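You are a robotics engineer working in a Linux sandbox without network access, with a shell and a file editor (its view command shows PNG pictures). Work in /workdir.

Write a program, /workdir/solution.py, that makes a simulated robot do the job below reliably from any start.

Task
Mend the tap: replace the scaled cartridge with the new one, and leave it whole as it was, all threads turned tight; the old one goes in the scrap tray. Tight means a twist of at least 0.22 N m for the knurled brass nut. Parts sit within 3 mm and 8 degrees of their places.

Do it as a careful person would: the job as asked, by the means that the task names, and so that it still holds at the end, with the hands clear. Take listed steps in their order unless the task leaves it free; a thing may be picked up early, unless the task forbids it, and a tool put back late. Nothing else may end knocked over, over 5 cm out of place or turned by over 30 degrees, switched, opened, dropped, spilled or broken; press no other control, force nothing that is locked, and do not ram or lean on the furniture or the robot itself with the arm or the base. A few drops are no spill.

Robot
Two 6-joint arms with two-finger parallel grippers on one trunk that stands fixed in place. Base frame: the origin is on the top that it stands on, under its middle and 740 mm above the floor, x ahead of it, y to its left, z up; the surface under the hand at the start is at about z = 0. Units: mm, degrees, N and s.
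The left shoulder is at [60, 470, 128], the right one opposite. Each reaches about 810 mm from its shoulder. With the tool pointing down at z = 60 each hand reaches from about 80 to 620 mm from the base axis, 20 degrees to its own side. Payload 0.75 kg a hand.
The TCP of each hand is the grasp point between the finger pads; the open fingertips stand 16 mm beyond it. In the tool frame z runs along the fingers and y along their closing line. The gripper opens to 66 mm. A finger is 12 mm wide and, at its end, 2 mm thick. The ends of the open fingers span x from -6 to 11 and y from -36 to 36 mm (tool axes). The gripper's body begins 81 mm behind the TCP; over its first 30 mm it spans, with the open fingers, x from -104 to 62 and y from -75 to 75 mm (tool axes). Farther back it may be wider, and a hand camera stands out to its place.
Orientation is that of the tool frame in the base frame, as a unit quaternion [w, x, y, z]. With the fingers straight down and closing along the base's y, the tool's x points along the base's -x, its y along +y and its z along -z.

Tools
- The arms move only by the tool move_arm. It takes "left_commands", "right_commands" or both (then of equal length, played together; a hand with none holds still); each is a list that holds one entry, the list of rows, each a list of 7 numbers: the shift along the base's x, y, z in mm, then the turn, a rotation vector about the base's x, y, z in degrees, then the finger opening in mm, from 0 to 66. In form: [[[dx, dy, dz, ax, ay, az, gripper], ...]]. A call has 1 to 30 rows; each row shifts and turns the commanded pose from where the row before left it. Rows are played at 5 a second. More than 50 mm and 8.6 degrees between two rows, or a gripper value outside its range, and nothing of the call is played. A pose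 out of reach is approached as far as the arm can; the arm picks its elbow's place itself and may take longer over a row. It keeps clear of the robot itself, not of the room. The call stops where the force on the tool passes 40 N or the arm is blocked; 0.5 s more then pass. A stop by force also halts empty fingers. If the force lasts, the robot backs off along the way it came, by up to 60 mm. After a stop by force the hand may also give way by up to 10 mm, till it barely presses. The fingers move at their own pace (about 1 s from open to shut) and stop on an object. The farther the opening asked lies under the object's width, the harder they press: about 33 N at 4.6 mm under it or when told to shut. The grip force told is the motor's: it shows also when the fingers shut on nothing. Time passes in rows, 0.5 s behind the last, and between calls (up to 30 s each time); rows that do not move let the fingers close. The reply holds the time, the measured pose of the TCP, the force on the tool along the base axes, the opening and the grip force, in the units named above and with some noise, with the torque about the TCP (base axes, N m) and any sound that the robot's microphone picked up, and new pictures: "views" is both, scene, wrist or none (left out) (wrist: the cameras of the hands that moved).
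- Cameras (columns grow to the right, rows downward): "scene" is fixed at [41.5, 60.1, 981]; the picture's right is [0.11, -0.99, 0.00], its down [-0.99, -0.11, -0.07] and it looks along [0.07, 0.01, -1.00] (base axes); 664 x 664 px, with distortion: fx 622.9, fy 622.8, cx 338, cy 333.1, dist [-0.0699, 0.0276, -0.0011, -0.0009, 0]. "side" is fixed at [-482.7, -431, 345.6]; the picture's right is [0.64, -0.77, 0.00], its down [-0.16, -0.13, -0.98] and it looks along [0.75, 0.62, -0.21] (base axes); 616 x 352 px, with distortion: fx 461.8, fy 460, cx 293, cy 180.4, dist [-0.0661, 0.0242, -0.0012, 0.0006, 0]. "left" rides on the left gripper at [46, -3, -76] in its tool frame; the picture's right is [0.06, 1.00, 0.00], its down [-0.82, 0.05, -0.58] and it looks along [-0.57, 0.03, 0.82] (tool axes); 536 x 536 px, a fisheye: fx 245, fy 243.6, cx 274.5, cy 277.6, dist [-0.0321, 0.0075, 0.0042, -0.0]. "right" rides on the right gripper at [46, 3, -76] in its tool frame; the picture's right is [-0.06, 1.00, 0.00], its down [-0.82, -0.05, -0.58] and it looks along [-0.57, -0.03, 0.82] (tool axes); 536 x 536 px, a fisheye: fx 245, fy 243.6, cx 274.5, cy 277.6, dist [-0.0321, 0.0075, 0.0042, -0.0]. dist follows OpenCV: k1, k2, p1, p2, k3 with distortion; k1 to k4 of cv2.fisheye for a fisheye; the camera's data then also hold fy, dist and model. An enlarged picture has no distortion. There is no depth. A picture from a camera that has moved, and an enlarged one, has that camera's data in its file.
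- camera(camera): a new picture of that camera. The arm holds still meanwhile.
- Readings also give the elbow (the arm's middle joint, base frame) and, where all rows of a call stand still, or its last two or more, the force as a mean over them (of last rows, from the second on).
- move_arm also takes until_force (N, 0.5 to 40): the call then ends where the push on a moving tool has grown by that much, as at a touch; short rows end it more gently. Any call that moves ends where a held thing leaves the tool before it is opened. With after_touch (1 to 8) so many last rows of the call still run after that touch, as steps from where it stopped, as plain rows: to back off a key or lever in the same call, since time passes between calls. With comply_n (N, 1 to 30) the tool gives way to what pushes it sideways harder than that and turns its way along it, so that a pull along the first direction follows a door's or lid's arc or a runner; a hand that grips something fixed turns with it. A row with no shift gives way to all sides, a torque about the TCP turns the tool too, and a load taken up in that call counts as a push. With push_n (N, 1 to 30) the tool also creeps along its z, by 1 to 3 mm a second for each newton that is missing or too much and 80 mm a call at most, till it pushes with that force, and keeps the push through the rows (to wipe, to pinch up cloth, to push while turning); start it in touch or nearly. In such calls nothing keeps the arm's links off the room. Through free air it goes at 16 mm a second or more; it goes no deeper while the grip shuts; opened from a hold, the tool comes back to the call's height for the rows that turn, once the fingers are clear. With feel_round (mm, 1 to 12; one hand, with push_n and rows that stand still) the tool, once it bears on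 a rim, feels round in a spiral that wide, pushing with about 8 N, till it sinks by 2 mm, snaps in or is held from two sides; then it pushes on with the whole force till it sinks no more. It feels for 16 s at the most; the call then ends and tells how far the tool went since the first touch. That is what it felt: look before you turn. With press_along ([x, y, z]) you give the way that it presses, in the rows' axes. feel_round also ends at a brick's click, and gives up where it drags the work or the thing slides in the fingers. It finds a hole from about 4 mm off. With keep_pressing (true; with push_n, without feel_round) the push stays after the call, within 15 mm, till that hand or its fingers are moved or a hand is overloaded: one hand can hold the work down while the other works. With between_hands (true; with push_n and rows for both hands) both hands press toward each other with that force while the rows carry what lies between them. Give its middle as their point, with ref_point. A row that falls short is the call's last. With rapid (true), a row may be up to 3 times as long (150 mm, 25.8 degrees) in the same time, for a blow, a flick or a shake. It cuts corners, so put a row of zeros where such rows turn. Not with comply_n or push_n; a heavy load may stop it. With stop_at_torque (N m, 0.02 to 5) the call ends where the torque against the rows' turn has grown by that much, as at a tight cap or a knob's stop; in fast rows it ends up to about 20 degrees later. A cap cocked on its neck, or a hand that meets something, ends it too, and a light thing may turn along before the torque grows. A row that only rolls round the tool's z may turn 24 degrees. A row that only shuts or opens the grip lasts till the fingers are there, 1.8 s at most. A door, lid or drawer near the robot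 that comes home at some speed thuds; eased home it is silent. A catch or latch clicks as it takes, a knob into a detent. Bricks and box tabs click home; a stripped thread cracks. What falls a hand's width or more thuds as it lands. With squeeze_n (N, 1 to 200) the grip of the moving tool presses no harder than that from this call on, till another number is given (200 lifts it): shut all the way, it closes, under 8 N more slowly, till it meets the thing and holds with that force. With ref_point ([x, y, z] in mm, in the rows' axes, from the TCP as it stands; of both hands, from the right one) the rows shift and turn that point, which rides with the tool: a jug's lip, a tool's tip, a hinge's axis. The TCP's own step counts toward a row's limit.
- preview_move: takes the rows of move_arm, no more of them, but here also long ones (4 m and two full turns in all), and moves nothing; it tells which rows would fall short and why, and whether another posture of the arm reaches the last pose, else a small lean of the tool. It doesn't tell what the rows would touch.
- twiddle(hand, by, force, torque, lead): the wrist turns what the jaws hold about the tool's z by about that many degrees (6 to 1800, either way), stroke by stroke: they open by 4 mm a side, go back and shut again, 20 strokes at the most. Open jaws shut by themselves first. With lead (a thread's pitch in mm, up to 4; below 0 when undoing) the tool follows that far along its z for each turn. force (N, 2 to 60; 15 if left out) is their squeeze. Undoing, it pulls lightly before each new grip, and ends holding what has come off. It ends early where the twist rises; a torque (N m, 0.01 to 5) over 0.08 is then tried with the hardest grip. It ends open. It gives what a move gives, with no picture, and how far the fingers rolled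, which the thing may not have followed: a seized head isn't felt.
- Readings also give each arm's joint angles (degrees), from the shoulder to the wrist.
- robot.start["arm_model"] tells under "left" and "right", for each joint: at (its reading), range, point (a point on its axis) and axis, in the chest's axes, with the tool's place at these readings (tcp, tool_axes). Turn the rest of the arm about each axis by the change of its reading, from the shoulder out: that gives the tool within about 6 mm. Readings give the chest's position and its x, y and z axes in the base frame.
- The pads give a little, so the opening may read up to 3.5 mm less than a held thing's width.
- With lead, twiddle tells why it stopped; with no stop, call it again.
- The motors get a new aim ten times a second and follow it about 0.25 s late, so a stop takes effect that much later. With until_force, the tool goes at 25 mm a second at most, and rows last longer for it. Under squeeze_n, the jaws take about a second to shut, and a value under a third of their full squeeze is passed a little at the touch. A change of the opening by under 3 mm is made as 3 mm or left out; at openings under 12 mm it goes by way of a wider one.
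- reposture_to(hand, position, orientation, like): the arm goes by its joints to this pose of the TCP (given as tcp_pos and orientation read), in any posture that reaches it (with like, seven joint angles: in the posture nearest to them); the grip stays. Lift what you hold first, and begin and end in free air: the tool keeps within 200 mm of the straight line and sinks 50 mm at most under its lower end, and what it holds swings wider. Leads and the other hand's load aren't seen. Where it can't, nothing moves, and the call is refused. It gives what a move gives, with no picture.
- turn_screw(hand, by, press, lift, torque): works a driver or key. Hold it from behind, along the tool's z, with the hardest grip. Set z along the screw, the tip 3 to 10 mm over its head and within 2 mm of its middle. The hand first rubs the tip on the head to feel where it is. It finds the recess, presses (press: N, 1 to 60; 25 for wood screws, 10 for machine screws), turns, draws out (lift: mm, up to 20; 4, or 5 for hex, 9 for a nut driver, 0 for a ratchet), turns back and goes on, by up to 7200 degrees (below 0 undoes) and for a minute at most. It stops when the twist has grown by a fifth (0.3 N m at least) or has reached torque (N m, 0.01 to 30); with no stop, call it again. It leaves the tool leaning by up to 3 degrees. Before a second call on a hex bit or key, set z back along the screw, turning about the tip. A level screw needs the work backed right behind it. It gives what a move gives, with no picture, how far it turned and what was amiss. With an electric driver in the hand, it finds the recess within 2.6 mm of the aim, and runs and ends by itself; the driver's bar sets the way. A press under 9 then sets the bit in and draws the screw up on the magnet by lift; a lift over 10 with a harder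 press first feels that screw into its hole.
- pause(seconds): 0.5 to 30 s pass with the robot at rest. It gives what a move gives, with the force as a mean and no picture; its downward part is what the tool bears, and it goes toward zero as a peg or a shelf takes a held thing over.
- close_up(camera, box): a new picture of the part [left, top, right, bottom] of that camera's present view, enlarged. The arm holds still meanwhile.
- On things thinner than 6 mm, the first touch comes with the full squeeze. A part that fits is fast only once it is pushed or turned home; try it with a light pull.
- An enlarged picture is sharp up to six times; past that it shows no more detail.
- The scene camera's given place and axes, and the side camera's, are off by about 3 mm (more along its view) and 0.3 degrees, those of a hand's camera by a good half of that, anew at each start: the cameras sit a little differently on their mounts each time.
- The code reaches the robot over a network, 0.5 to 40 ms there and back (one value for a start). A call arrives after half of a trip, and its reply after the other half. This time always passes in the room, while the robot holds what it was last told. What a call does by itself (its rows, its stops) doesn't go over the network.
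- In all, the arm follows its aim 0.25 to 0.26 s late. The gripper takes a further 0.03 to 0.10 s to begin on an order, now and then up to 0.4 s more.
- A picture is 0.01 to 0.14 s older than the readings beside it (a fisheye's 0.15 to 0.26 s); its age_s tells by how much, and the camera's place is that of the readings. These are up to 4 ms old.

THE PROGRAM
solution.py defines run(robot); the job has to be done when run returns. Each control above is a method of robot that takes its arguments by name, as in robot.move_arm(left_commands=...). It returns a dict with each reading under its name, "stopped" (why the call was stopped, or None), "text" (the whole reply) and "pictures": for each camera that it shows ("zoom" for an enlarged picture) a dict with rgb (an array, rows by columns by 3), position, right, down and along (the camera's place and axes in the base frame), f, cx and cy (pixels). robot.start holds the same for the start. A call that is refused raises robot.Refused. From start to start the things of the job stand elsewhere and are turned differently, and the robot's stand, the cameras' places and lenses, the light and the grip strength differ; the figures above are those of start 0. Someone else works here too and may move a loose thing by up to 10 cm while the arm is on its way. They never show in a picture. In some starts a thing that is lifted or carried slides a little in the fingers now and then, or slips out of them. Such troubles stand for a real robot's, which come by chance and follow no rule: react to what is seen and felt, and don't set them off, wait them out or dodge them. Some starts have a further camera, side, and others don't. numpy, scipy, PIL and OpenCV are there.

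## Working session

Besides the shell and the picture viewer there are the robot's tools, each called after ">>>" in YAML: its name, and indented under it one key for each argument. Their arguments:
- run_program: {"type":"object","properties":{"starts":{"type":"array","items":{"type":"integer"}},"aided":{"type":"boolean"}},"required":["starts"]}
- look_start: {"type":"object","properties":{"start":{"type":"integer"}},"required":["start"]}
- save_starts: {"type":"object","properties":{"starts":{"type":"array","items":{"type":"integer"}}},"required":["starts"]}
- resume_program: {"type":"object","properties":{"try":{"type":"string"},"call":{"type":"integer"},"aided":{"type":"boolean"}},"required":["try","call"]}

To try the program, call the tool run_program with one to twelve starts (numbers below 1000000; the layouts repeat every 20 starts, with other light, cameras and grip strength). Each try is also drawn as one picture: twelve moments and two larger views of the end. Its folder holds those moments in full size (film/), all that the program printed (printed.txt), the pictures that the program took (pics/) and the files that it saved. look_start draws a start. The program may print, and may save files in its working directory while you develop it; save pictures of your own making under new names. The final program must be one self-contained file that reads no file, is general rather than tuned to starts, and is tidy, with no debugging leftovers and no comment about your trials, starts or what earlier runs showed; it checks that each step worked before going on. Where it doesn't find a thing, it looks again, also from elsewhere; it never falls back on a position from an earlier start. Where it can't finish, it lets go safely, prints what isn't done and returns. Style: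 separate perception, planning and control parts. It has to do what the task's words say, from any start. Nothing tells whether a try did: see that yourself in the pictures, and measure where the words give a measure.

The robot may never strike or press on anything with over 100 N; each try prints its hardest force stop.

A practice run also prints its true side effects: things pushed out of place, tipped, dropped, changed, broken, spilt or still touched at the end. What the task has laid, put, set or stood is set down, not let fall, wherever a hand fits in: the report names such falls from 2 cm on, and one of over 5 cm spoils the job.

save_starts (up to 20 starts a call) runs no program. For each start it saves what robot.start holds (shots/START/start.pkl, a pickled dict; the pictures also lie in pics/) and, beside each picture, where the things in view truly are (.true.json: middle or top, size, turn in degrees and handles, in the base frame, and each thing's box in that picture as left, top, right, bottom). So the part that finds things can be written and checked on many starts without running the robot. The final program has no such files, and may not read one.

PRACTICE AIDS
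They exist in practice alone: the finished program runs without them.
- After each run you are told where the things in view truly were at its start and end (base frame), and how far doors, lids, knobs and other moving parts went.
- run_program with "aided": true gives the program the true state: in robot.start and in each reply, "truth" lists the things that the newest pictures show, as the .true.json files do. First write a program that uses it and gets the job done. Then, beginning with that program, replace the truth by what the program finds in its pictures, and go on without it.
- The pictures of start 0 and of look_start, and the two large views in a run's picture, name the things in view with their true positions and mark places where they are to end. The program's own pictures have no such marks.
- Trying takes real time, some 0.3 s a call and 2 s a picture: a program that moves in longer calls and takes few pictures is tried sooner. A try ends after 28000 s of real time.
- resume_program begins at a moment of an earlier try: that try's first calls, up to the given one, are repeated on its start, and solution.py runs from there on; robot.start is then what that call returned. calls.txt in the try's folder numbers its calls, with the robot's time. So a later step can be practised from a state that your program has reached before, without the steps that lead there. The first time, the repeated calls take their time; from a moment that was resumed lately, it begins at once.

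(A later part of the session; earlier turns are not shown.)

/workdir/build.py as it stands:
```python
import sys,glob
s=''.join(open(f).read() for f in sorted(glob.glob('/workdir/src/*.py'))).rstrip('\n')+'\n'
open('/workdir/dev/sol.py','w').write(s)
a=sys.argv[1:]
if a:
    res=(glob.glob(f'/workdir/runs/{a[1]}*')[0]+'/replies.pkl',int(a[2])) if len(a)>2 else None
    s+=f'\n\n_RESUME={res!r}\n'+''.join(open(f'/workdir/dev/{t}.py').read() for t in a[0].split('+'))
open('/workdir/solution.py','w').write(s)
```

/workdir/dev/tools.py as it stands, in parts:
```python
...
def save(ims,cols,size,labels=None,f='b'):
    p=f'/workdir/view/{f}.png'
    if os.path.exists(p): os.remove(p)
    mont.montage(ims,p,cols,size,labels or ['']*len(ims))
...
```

>>> run_program:
  starts: [268,8,13,4,17,10]

```text
start 268: the program ran to its end; ended at 269 s after 170 calls; force stops 0; side effects: none; picture: runs/078_start268/film.png
truly, at the start (base frame, mm): cartridge middle [149.0, 88.0, 43.0], turned -117.0 degrees; chrome dome cover middle [271.0, 100.0, 87.0], turned -180.0 degrees; chrome tap lever middle [271.0, 132.0, 135.0], turned 180.0 degrees; scrap tray top [267.0, -133.0, 4.0], turned -81.0 degrees; scrap tray middle [267.0, -133.0, 15.0], turned -81.0 degrees; tap leaflet middle [495.0, 309.0, 133.0], turned -90.0 degrees
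truly, at the end (base frame, mm): cartridge middle [149.0, 88.0, 43.0], turned -117.0 degrees; red clamp ring middle [339.0, 264.0, 4.0], turned 61.0 degrees; knurled brass nut middle [277.0, 324.0, 16.0], turned -51.0 degrees; chrome dome cover middle [59.0, 163.0, 29.0], turned 151.0 degrees; chrome tap lever middle [163.0, 237.0, 18.0], turned 171.0 degrees; scaled cartridge middle [240.0, -185.0, 29.0], turned -177.0 degrees; scrap tray top [266.0, -131.0, 4.0], turned -82.0 degrees; scrap tray middle [266.0, -131.0, 15.0], turned -82.0 degrees; tap leaflet middle [495.0, 309.0, 133.0], turned -90.0 degrees
  the right arm stopped: forced 25
  blot [ 239.2 -188.8   22. ] 0.84
The tap is mended.

start 8: the program ran to its end; ended at 340 s after 210 calls; force stops 0; side effects: none; picture: runs/078_start8/film.png
truly, at the start (base frame, mm): cartridge middle [149.0, 88.0, 43.0], turned -117.0 degrees; chrome dome cover middle [271.0, 100.0, 87.0], turned -180.0 degrees; chrome tap lever middle [271.0, 132.0, 135.0], turned -180.0 degrees; scrap tray top [267.0, -133.0, 4.0], turned -81.0 degrees; tap leaflet middle [495.0, 309.0, 133.0], turned -90.0 degrees; scrap tray middle [267.0, -133.0, 15.0], turned -81.0 degrees
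truly, at the end (base frame, mm): cartridge middle [149.0, 88.0, 43.0], turned -117.0 degrees; red clamp ring middle [316.0, 419.0, 4.0], turned -140.0 degrees; knurled brass nut middle [53.0, 162.0, 16.0], turned -103.0 degrees; chrome dome cover middle [272.0, 320.0, 29.0], turned -151.0 degrees; chrome tap lever middle [157.0, 221.0, 18.0], turned 173.0 degrees; scaled cartridge middle [267.0, -137.0, 47.0], turned 152.0 degrees; scrap tray top [267.0, -133.0, 4.0], turned -81.0 degrees; scrap tray middle [267.0, -133.0, 15.0], turned -81.0 degrees; tap leaflet middle [495.0, 309.0, 133.0], turned -90.0 degrees
  the right arm stopped: forced 79
  blot None 0.00
The tap is mended.

start 13: the program ran to its end; ended at 271 s after 170 calls; force stops 0; side effects: none; picture: runs/078_start13/film.png
truly, at the start (base frame, mm): cartridge middle [174.0, 118.0, 43.0], turned 171.0 degrees; chrome dome cover middle [271.0, 100.0, 87.0], turned -180.0 degrees; chrome tap lever middle [271.0, 132.0, 135.0], turned -180.0 degrees; scrap tray top [288.0, -104.0, 4.0], turned 24.0 degrees; scrap tray middle [288.0, -104.0, 15.0], turned 24.0 degrees; tap leaflet middle [507.0, 155.0, 133.0], turned -90.0 degrees
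truly, at the end (base frame, mm): cartridge middle [174.0, 118.0, 43.0], turned 171.0 degrees; red clamp ring middle [360.0, 208.0, 4.0], turned 69.0 degrees; knurled brass nut middle [59.0, 166.0, 16.0], turned -100.0 degrees; chrome dome cover middle [316.0, 307.0, 29.0], turned -149.0 degrees; chrome tap lever middle [162.0, 260.0, 18.0], turned 171.0 degrees; scaled cartridge middle [279.0, -104.0, 21.0], turned -156.0 degrees; scrap tray top [288.0, -105.0, 4.0], turned 24.0 degrees; scrap tray middle [288.0, -105.0, 15.0], turned 24.0 degrees; tap leaflet middle [507.0, 155.0, 133.0], turned -90.0 degrees
  the right arm stopped: forced 11
  blot [275.4 -96.8  22. ] 0.93
The tap is mended.

start 4: the program ran to its end; ended at 275 s after 175 calls; force stops 0; side effects: none; picture: runs/078_start4/film.png
truly, at the start (base frame, mm): cartridge middle [280.0, -47.0, 43.0], turned -145.0 degrees; chrome dome cover middle [221.0, 50.0, 87.0], turned -180.0 degrees; chrome tap lever middle [221.0, 82.0, 135.0], turned -180.0 degrees; scrap tray top [211.0, -273.0, 4.0], turned -92.0 degrees; tap leaflet middle [439.0, 258.0, 133.0], turned -83.0 degrees; scrap tray middle [211.0, -273.0, 15.0], turned -92.0 degrees
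truly, at the end (base frame, mm): cartridge middle [280.0, -47.0, 43.0], turned -145.0 degrees; red clamp ring middle [94.0, 95.0, 4.0], turned 160.0 degrees; knurled brass nut middle [33.0, 220.0, 16.0], turned -112.0 degrees; chrome dome cover middle [253.0, 261.0, 29.0], turned -166.0 degrees; chrome tap lever middle [118.0, 192.0, 18.0], turned 171.0 degrees; scaled cartridge middle [195.0, -223.0, 47.0], turned 146.0 degrees; scrap tray top [211.0, -273.0, 4.0], turned -92.0 degrees; scrap tray middle [211.0, -273.0, 15.0], turned -92.0 degrees; tap leaflet middle [439.0, 258.0, 133.0], turned -83.0 degrees
  the right arm stopped: forced 37
  blot [ 198.8 -222.5   22. ] 0.87
The tap is mended.

start 17: the program ran to its end; ended at 447 s after 255 calls; force stops 0; side effects: none; picture: runs/078_start17/film.png
truly, at the start (base frame, mm): cartridge middle [45.0, 216.0, 43.0], turned 125.0 degrees; chrome dome cover middle [121.0, 100.0, 87.0], turned -180.0 degrees; chrome tap lever middle [121.0, 132.0, 135.0], turned 180.0 degrees; scrap tray top [46.0, -159.0, 4.0], turned -62.0 degrees; tap leaflet middle [501.0, 192.0, 133.0], turned -85.0 degrees
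truly, at the end (base frame, mm): cartridge middle [45.0, 216.0, 43.0], turned 125.0 degrees; red clamp ring middle [301.0, 350.0, 4.0], turned -122.0 degrees; knurled brass nut middle [312.0, 234.0, 16.0], turned -29.0 degrees; chrome dome cover middle [213.0, 257.0, 29.0], turned -151.0 degrees; chrome tap lever middle [259.0, 124.0, 18.0], turned -161.0 degrees; scaled cartridge middle [49.0, -164.0, 47.0], turned 180.0 degrees; scrap tray top [46.0, -159.0, 4.0], turned -62.0 degrees; scrap tray middle [46.0, -159.0, 15.0], turned -62.0 degrees; tap leaflet middle [501.0, 192.0, 133.0], turned -85.0 degrees
  the right arm stopped: forced 58
  blot None 0.00
  blot None 0.00
The tap is mended.

start 10: the program ran to its end; ended at 263 s after 169 calls; force stops 0; side effects: none; picture: runs/078_start10/film.png
truly, at the start (base frame, mm): cartridge middle [302.0, 137.0, 43.0], turned 23.0 degrees; chrome dome cover middle [171.0, 100.0, 87.0], turned -180.0 degrees; chrome tap lever middle [171.0, 132.0, 135.0], turned 180.0 degrees; scrap tray top [116.0, -171.0, 4.0], turned 125.0 degrees; tap leaflet middle [464.0, 115.0, 133.0], turned -90.0 degrees
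truly, at the end (base frame, mm): cartridge middle [302.0, 137.0, 43.0], turned 23.0 degrees; red clamp ring middle [267.0, 320.0, 4.0], turned 160.0 degrees; knurled brass nut middle [305.0, 382.0, 16.0], turned -27.0 degrees; chrome dome cover middle [284.0, 245.0, 29.0], turned -150.0 degrees; chrome tap lever middle [55.0, 214.0, 18.0], turned 161.0 degrees; scaled cartridge middle [95.0, -152.0, 21.0], turned 126.0 degrees; scrap tray top [112.0, -174.0, 4.0], turned 126.0 degrees; scrap tray middle [112.0, -174.0, 15.0], turned 126.0 degrees; tap leaflet middle [464.0, 115.0, 133.0], turned -90.0 degrees
  the right arm stopped: forced 32
  blot [  97.6 -148.3   22. ] 0.89
The tap is mended.
```

```bash
cd /workdir; python build.py; cp solution.py final_v61.py; md5sum solution.py; wc -l solution.py; grep -n "_pk\|_RESUME\|forced\|truth" solution.py | head; diff final_v60.py solution.py; python - <<'E'
from PIL import Image
import glob
f=sorted(glob.glob('runs/078_start268/dbg/*.jpg'))[-1]; Image.open(f).save('dev/m268.png')
E
```

```text
11e28c7736f453db4d041d35f9f15c19  solution.py
2403 solution.py
800a801,807
> def common_blot(views, colours, grid):
>     """The point of a fine grid round which all the views show these colours, or None."""
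>     shown = np.min([view.sample(view.share(colours), grid) for view in views], axis=0)
>     cover = cv2.GaussianBlur(shown, (0, 0), 4, borderType=cv2.BORDER_CONSTANT)
>     return grid[np.unravel_index(cover.argmax(), cover.shape)] if cover.max() > 0.65 else None
> 
> 
1873,1875c1880,1882
<     def examine(self, part, point):
<         """Look at a point from two sides: how much a pose there is like the part, and that pose."""
<         bench, hand = self.bench, self.crew.nearest(pose(point))
---
>     def peep(self, point):
>         """Two views of a point from different sides, or None if a hand does not get there."""
>         hand = self.crew.nearest(pose(point))
1877,1878c1884,1891
<         views = [hand.look(point) for _ in self.visit(hand, bench.peepholes(hand.arm, point))]
<         if len(views) < 2:
---
>         peepholes = self.bench.peepholes(hand.arm, point)
>         views = [hand.look(point) for _ in self.visit(hand, peepholes)]
>         return views if len(views) == 2 else None
> 
>     def examine(self, part, point):
>         """Look at a point: how much a pose there is like the part, and that pose."""
>         bench, views = self.bench, self.peep(point)
>         if not views:
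1905a1919,1931
>     def lies_in_tray(self, part):
>         """Take a hand over the tray and tell whether the scaled cartridge lies in it."""
>         places, level = self.bench.places, TRAY_FLOOR + part.radius
>         views = self.peep(carry(places[TRAY], [0, 0, level]))
>         tray = views and self.spot(views[0], TRAY, places[TRAY][:2, 3], 130)
>         if tray is None:
>             return False
>         inside = carry(tray, level_grid((0, 0), 68, 2, level)[:, 10:-10])
>         point = common_blot(views, "beige wood brass", inside)
>         if point is not None:
>             places[TRAY], places[part] = tray, upright(*point[:2], TRAY_FLOOR)
>         return point is not None
> 
1909a1936,1937
>             return None
>         if part is OLD_CARTRIDGE and self.lies_in_tray(part):
```

View /workdir/dev/m268.png

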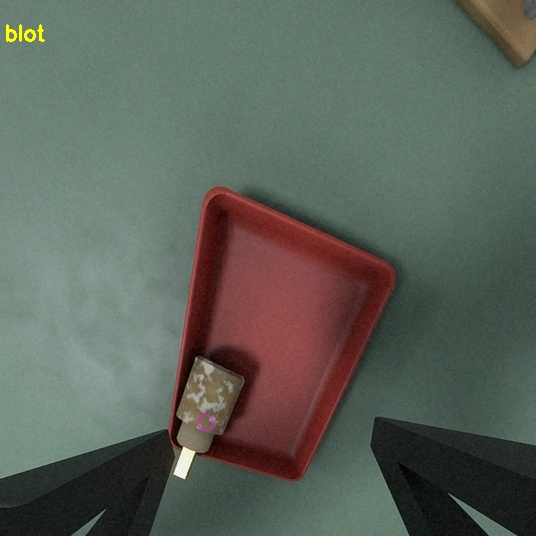

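>>> run_program:
  starts: [276,277,278,279,280,281,282,283,284,285,286,288]

```text
start 276: the program ran to its end; ended at 841 s after 477 calls; force stops 0; side effects: none; picture: runs/079_start276/film.png
truly, at the start (base frame, mm): cartridge middle [332.0, -26.0, 43.0], turned -69.0 degrees; chrome dome cover middle [271.0, 50.0, 87.0], turned -180.0 degrees; chrome tap lever middle [271.0, 82.0, 135.0], turned 180.0 degrees; scrap tray top [190.0, -223.0, 4.0], turned -89.0 degrees; scrap tray middle [190.0, -223.0, 15.0], turned -89.0 degrees; tap leaflet middle [655.0, 32.0, 133.0], turned -86.0 degrees
truly, at the end (base frame, mm): cartridge middle [271.0, 48.0, 91.0], turned 180.0 degrees; chrome dome cover middle [271.0, 50.0, 87.0], turned -74.0 degrees; chrome tap lever middle [271.0, 82.0, 135.0], turned 179.0 degrees; scaled cartridge middle [191.0, -225.0, 47.0], turned 150.0 degrees; scrap tray top [190.0, -223.0, 4.0], turned -89.0 degrees; scrap tray middle [190.0, -223.0, 15.0], turned -89.0 degrees
find the things
take off the lever
take off the dome cover
  the left arm stopped: stopped in row 10 (left hand): the held thing left the tool; the commanded pose is now the measured one
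take off the nut
take off the ring
put the scaled cartridge into the scrap tray
fit the new cartridge
fit the ring
fit the nut
fit the dome cover
fit the lever
move the hands clear
The tap is mended.

start 277: the program ran to its end; ended at 560 s after 355 calls; force stops 0; side effects: none; picture: runs/079_start277/film.png
truly, at the start (base frame, mm): cartridge middle [45.0, 216.0, 43.0], turned 125.0 degrees; chrome dome cover middle [121.0, 100.0, 87.0], turned -180.0 degrees; chrome tap lever middle [121.0, 132.0, 135.0], turned 180.0 degrees; scrap tray top [46.0, -159.0, 4.0], turned -62.0 degrees; tap leaflet middle [501.0, 192.0, 133.0], turned -85.0 degrees
truly, at the end (base frame, mm): cartridge middle [121.0, 99.0, 91.0], turned -180.0 degrees; chrome dome cover middle [121.0, 100.0, 87.0], turned -176.0 degrees; chrome tap lever middle [121.0, 132.0, 135.0], turned -179.0 degrees; scaled cartridge middle [46.0, -160.0, 47.0], turned 179.0 degrees; scrap tray top [46.0, -159.0, 4.0], turned -62.0 degrees; tap leaflet middle [501.0, 192.0, 133.0], turned -85.0 degrees
find the things
take off the lever
take off the dome cover
take off the nut
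take off the ring
put the scaled cartridge into the scrap tray
fit the new cartridge
fit the ring
fit the nut
fit the dome cover
fit the lever
move the hands clear
The tap is mended.

start 278: the program ran to its end; ended at 576 s after 373 calls; force stops 0; side effects: none; picture: runs/079_start278/film.png
truly, at the start (base frame, mm): cartridge middle [284.0, 207.0, 43.0], turned 99.0 degrees; chrome dome cover middle [221.0, 50.0, 87.0], turned -180.0 degrees; chrome tap lever middle [221.0, 82.0, 135.0], turned -180.0 degrees; scrap tray top [187.0, -234.0, 4.0], turned -67.0 degrees; scrap tray middle [187.0, -234.0, 15.0], turned -67.0 degrees; tap leaflet middle [575.0, 178.0, 133.0], turned -78.0 degrees
truly, at the end (base frame, mm): cartridge middle [221.0, 49.0, 91.0], turned 180.0 degrees; chrome dome cover middle [221.0, 50.0, 87.0], turned 179.0 degrees; chrome tap lever middle [220.0, 82.0, 135.0], turned -178.0 degrees; scaled cartridge middle [186.0, -237.0, 47.0], turned 151.0 degrees; scrap tray top [186.0, -234.0, 4.0], turned -67.0 degrees; scrap tray middle [186.0, -234.0, 15.0], turned -67.0 degrees
find the things
take off the lever
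take off the dome cover
take off the nut
take off the ring
put the scaled cartridge into the scrap tray
fit the new cartridge
fit the ring
fit the nut
fit the dome cover
fit the lever
move the hands clear
The tap is mended.

start 279: the program ran to its end; ended at 693 s after 417 calls; force stops 0; side effects: none; picture: runs/079_start279/film.png
truly, at the start (base frame, mm): cartridge middle [330.0, 35.0, 43.0], turned 45.0 degrees; chrome dome cover middle [221.0, 100.0, 87.0], turned -180.0 degrees; chrome tap lever middle [221.0, 132.0, 135.0], turned 180.0 degrees; scrap tray top [274.0, -94.0, 4.0], turned 179.0 degrees; tap leaflet middle [528.0, 119.0, 133.0], turned -108.0 degrees; scrap tray middle [274.0, -94.0, 15.0], turned 179.0 degrees
truly, at the end (base frame, mm): cartridge middle [221.0, 99.0, 91.0], turned 179.0 degrees; chrome dome cover middle [221.0, 100.0, 87.0], turned 176.0 degrees; chrome tap lever middle [220.0, 132.0, 135.0], turned -179.0 degrees; scaled cartridge middle [273.0, -98.0, 47.0], turned 150.0 degrees; scrap tray top [274.0, -94.0, 4.0], turned 179.0 degrees
find the things
take off the lever
take off the dome cover
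take off the nut
  the left arm stopped: stopped in row 8 (left hand): the held thing left the tool; the commanded pose is now the measured one
take off the ring
put the scaled cartridge into the scrap tray
  the right arm stopped: stopped in row 5 (right hand): the held thing left the tool; the commanded pose is now the measured one
fit the new cartridge
fit the ring
fit the nut
fit the dome cover
fit the lever
move the hands clear
The tap is mended.

start 280: the program ran to its end; ended at 605 s after 368 calls; force stops 0; side effects: none; picture: runs/079_start280/film.png
truly, at the start (base frame, mm): cartridge middle [201.0, -24.0, 43.0], turned 81.0 degrees; chrome dome cover middle [121.0, 50.0, 87.0], turned -180.0 degrees; chrome tap lever middle [121.0, 82.0, 135.0], turned -180.0 degrees; scrap tray top [183.0, -117.0, 4.0], turned -2.0 degrees; tap leaflet middle [416.0, 16.0, 133.0], turned -100.0 degrees; scrap tray middle [183.0, -117.0, 15.0], turned -2.0 degrees
truly, at the end (base frame, mm): cartridge middle [121.0, 49.0, 91.0], turned 178.0 degrees; chrome dome cover middle [121.0, 50.0, 87.0], turned -180.0 degrees; chrome tap lever middle [121.0, 82.0, 135.0], turned 179.0 degrees; scaled cartridge middle [181.0, -121.0, 47.0], turned 159.0 degrees; scrap tray top [183.0, -117.0, 4.0], turned -2.0 degrees
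find the things
take off the lever
take off the dome cover
take off the nut
take off the ring
put the scaled cartridge into the scrap tray
fit the new cartridge
fit the ring
fit the nut
fit the dome cover
fit the lever
move the hands clear
The tap is mended.

start 281: the program ran to its end; ended at 610 s after 372 calls; force stops 0; side effects: none; picture: runs/079_start281/film.png
truly, at the start (base frame, mm): cartridge middle [251.0, -23.0, 43.0], turned 18.0 degrees; chrome dome cover middle [121.0, 0.0, 87.0], turned -180.0 degrees; chrome tap lever middle [121.0, 32.0, 135.0], turned -180.0 degrees; scrap tray top [68.0, -247.0, 4.0], turned -55.0 degrees; tap leaflet middle [428.0, 90.0, 133.0], turned -96.0 degrees; scrap tray middle [68.0, -247.0, 15.0], turned -55.0 degrees
truly, at the end (base frame, mm): cartridge middle [121.0, -1.0, 91.0], turned -179.0 degrees; chrome dome cover middle [121.0, 0.0, 87.0], turned -178.0 degrees; chrome tap lever middle [121.0, 32.0, 135.0], turned 179.0 degrees; scaled cartridge middle [64.0, -248.0, 47.0], turned -180.0 degrees; scrap tray top [68.0, -247.0, 4.0], turned -55.0 degrees; scrap tray middle [68.0, -247.0, 15.0], turned -55.0 degrees
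find the things
take off the lever
take off the dome cover
take off the nut
take off the ring
put the scaled cartridge into the scrap tray
fit the new cartridge
fit the ring
fit the nut
fit the dome cover
fit the lever
move the hands clear
The tap is mended.

start 282: the program ran to its end; ended at 634 s after 406 calls; force stops 0; side effects: none; picture: runs/079_start282/film.png
truly, at the start (base frame, mm): cartridge middle [120.0, -122.0, 43.0], turned -86.0 degrees; chrome dome cover middle [271.0, 50.0, 87.0], turned -180.0 degrees; chrome tap lever middle [271.0, 82.0, 135.0], turned 180.0 degrees; scrap tray top [248.0, -272.0, 4.0], turned -91.0 degrees; scrap tray middle [248.0, -272.0, 15.0], turned -91.0 degrees; tap leaflet middle [577.0, 22.0, 133.0], turned -102.0 degrees
truly, at the end (base frame, mm): cartridge middle [271.0, 49.0, 91.0], turned -180.0 degrees; chrome dome cover middle [271.0, 50.0, 87.0], turned 179.0 degrees; chrome tap lever middle [271.0, 82.0, 135.0], turned 179.0 degrees; scaled cartridge middle [246.0, -275.0, 47.0], turned 141.0 degrees; scrap tray top [248.0, -272.0, 4.0], turned -91.0 degrees; scrap tray middle [248.0, -272.0, 15.0], turned -91.0 degrees
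find the things
take off the lever
take off the dome cover
take off the nut
take off the ring
put the scaled cartridge into the scrap tray
fit the new cartridge
fit the ring
fit the nut
fit the dome cover
fit the lever
move the hands clear
The tap is mended.

start 283: the program ran to its end; ended at 584 s after 362 calls; force stops 0; side effects: none; picture: runs/079_start283/film.png
truly, at the start (base frame, mm): cartridge middle [189.0, -22.0, 43.0], turned 65.0 degrees; chrome dome cover middle [221.0, 100.0, 87.0], turned -180.0 degrees; chrome tap lever middle [221.0, 132.0, 135.0], turned 180.0 degrees; scrap tray top [258.0, -172.0, 4.0], turned -111.0 degrees; tap leaflet middle [522.0, 313.0, 133.0], turned -108.0 degrees; scrap tray middle [258.0, -172.0, 15.0], turned -111.0 degrees
truly, at the end (base frame, mm): cartridge middle [221.0, 99.0, 91.0], turned -180.0 degrees; chrome dome cover middle [221.0, 100.0, 87.0], turned 180.0 degrees; chrome tap lever middle [220.0, 132.0, 135.0], turned -178.0 degrees; scaled cartridge middle [256.0, -177.0, 47.0], turned 148.0 degrees; scrap tray top [258.0, -172.0, 4.0], turned -111.0 degrees; tap leaflet middle [522.0, 313.0, 133.0], turned -108.0 degrees; scrap tray middle [258.0, -172.0, 15.0], turned -111.0 degrees
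find the things
take off the lever
take off the dome cover
take off the nut
take off the ring
put the scaled cartridge into the scrap tray
fit the new cartridge
fit the ring
fit the nut
fit the dome cover
fit the lever
move the hands clear
The tap is mended.

start 284: the program ran to its end; ended at 630 s after 401 calls; force stops 0; side effects: none; picture: runs/079_start284/film.png
truly, at the start (base frame, mm): cartridge middle [280.0, -47.0, 43.0], turned -145.0 degrees; chrome dome cover middle [221.0, 50.0, 87.0], turned -180.0 degrees; chrome tap lever middle [221.0, 82.0, 135.0], turned -180.0 degrees; scrap tray top [211.0, -273.0, 4.0], turned -92.0 degrees; tap leaflet middle [439.0, 258.0, 133.0], turned -83.0 degrees; scrap tray middle [211.0, -273.0, 15.0], turned -92.0 degrees
truly, at the end (base frame, mm): cartridge middle [221.0, 49.0, 91.0], turned 180.0 degrees; chrome dome cover middle [221.0, 50.0, 87.0], turned 173.0 degrees; chrome tap lever middle [221.0, 82.0, 135.0], turned 180.0 degrees; scaled cartridge middle [208.0, -276.0, 47.0], turned 140.0 degrees; scrap tray top [211.0, -273.0, 4.0], turned -92.0 degrees; tap leaflet middle [439.0, 258.0, 133.0], turned -83.0 degrees; scrap tray middle [211.0, -273.0, 15.0], turned -92.0 degrees
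find the things
take off the lever
take off the dome cover
take off the nut
take off the ring
put the scaled cartridge into the scrap tray
fit the new cartridge
fit the ring
fit the nut
fit the dome cover
fit the lever
move the hands clear
The tap is mended.

start 285: the program ran to its end; ended at 581 s after 364 calls; force stops 0; side effects: none; picture: runs/079_start285/film.png
truly, at the start (base frame, mm): cartridge middle [119.0, -29.0, 43.0], turned -45.0 degrees; chrome dome cover middle [271.0, 100.0, 87.0], turned -180.0 degrees; chrome tap lever middle [271.0, 132.0, 135.0], turned 180.0 degrees; scrap tray top [377.0, -146.0, 4.0], turned -125.0 degrees; scrap tray middle [377.0, -146.0, 15.0], turned -125.0 degrees; tap leaflet middle [488.0, 309.0, 133.0], turned -99.0 degrees
truly, at the end (base frame, mm): cartridge middle [271.0, 98.0, 91.0], turned 179.0 degrees; chrome dome cover middle [271.0, 100.0, 87.0], turned -180.0 degrees; chrome tap lever middle [270.0, 132.0, 135.0], turned -178.0 degrees; scaled cartridge middle [377.0, -145.0, 47.0], turned 130.0 degrees; scrap tray top [377.0, -146.0, 4.0], turned -125.0 degrees; tap leaflet middle [488.0, 309.0, 133.0], turned -99.0 degrees
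find the things
take off the lever
take off the dome cover
take off the nut
take off the ring
put the scaled cartridge into the scrap tray
fit the new cartridge
fit the ring
fit the nut
fit the dome cover
fit the lever
move the hands clear
The tap is mended.

start 286: the program ran to its end; ended at 571 s after 364 calls; force stops 0; side effects: none; picture: runs/079_start286/film.png
truly, at the start (base frame, mm): cartridge middle [158.0, -1.0, 43.0], turned -128.0 degrees; chrome dome cover middle [121.0, 100.0, 87.0], turned -180.0 degrees; chrome tap lever middle [121.0, 132.0, 135.0], turned 180.0 degrees; scrap tray top [123.0, -162.0, 4.0], turned -89.0 degrees; tap leaflet middle [460.0, 332.0, 133.0], turned -69.0 degrees
truly, at the end (base frame, mm): cartridge middle [121.0, 98.0, 91.0], turned 180.0 degrees; chrome dome cover middle [121.0, 100.0, 87.0], turned -179.0 degrees; chrome tap lever middle [120.0, 132.0, 135.0], turned -178.0 degrees; scaled cartridge middle [124.0, -162.0, 47.0], turned -98.0 degrees; scrap tray top [123.0, -162.0, 4.0], turned -89.0 degrees; tap leaflet middle [460.0, 332.0, 133.0], turned -69.0 degrees
find the things
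take off the lever
take off the dome cover
take off the nut
take off the ring
put the scaled cartridge into the scrap tray
fit the new cartridge
fit the ring
fit the nut
fit the dome cover
fit the lever
move the hands clear
The tap is mended.

start 288: the program ran to its end; ended at 604 s after 382 calls; force stops 0; side effects: none; picture: runs/079_start288/film.png
truly, at the start (base frame, mm): cartridge middle [149.0, 88.0, 43.0], turned -117.0 degrees; chrome dome cover middle [271.0, 100.0, 87.0], turned -180.0 degrees; chrome tap lever middle [271.0, 132.0, 135.0], turned 180.0 degrees; scrap tray top [267.0, -133.0, 4.0], turned -81.0 degrees; tap leaflet middle [495.0, 309.0, 133.0], turned -90.0 degrees
truly, at the end (base frame, mm): cartridge middle [271.0, 99.0, 91.0], turned 180.0 degrees; chrome dome cover middle [271.0, 100.0, 87.0], turned -179.0 degrees; chrome tap lever middle [270.0, 132.0, 135.0], turned -178.0 degrees; scaled cartridge middle [268.0, -133.0, 47.0], turned 151.0 degrees; scrap tray top [266.0, -133.0, 4.0], turned -81.0 degrees; tap leaflet middle [495.0, 309.0, 133.0], turned -90.0 degrees
find the things
take off the lever
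take off the dome cover
take off the nut
take off the ring
put the scaled cartridge into the scrap tray
fit the new cartridge
fit the ring
fit the nut
fit the dome cover
fit the lever
move the hands clear
The tap is mended.
```

View /workdir/runs/079_start276/film.png

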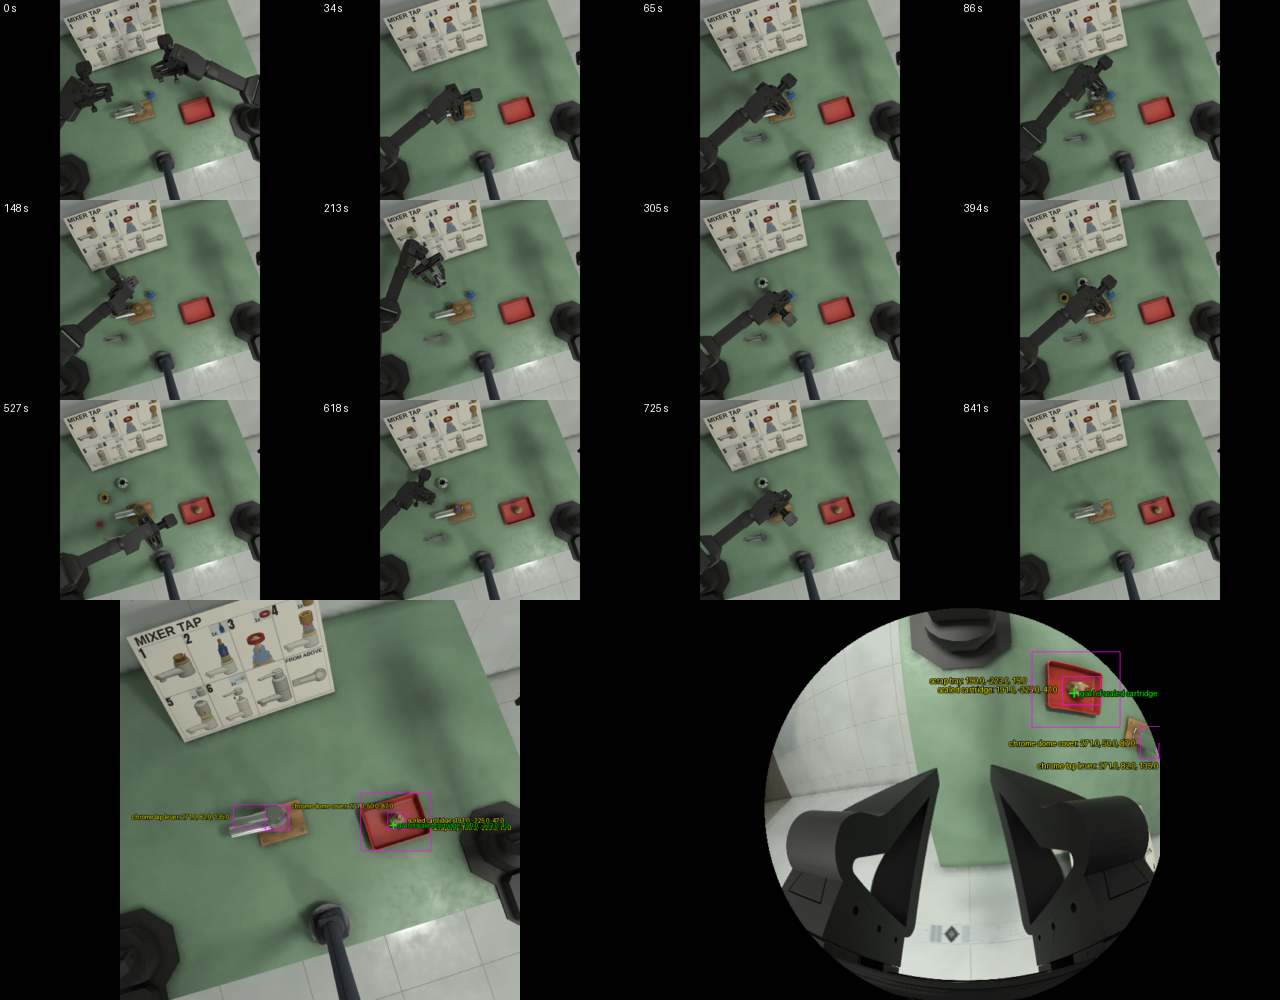

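```bash
cd /workdir; md5sum solution.py final_v61.py runs/079_start276/solution.py; grep -n "TIGHT" solution.py
```

```text
11e28c7736f453db4d041d35f9f15c19  solution.py
11e28c7736f453db4d041d35f9f15c19  final_v61.py
11e28c7736f453db4d041d35f9f15c19  runs/079_start276/solution.py
1973:TIGHT = 0.45  # N m as read, which takes in the friction of the wrist
2283:                    if -hand.torque > TIGHT:
```

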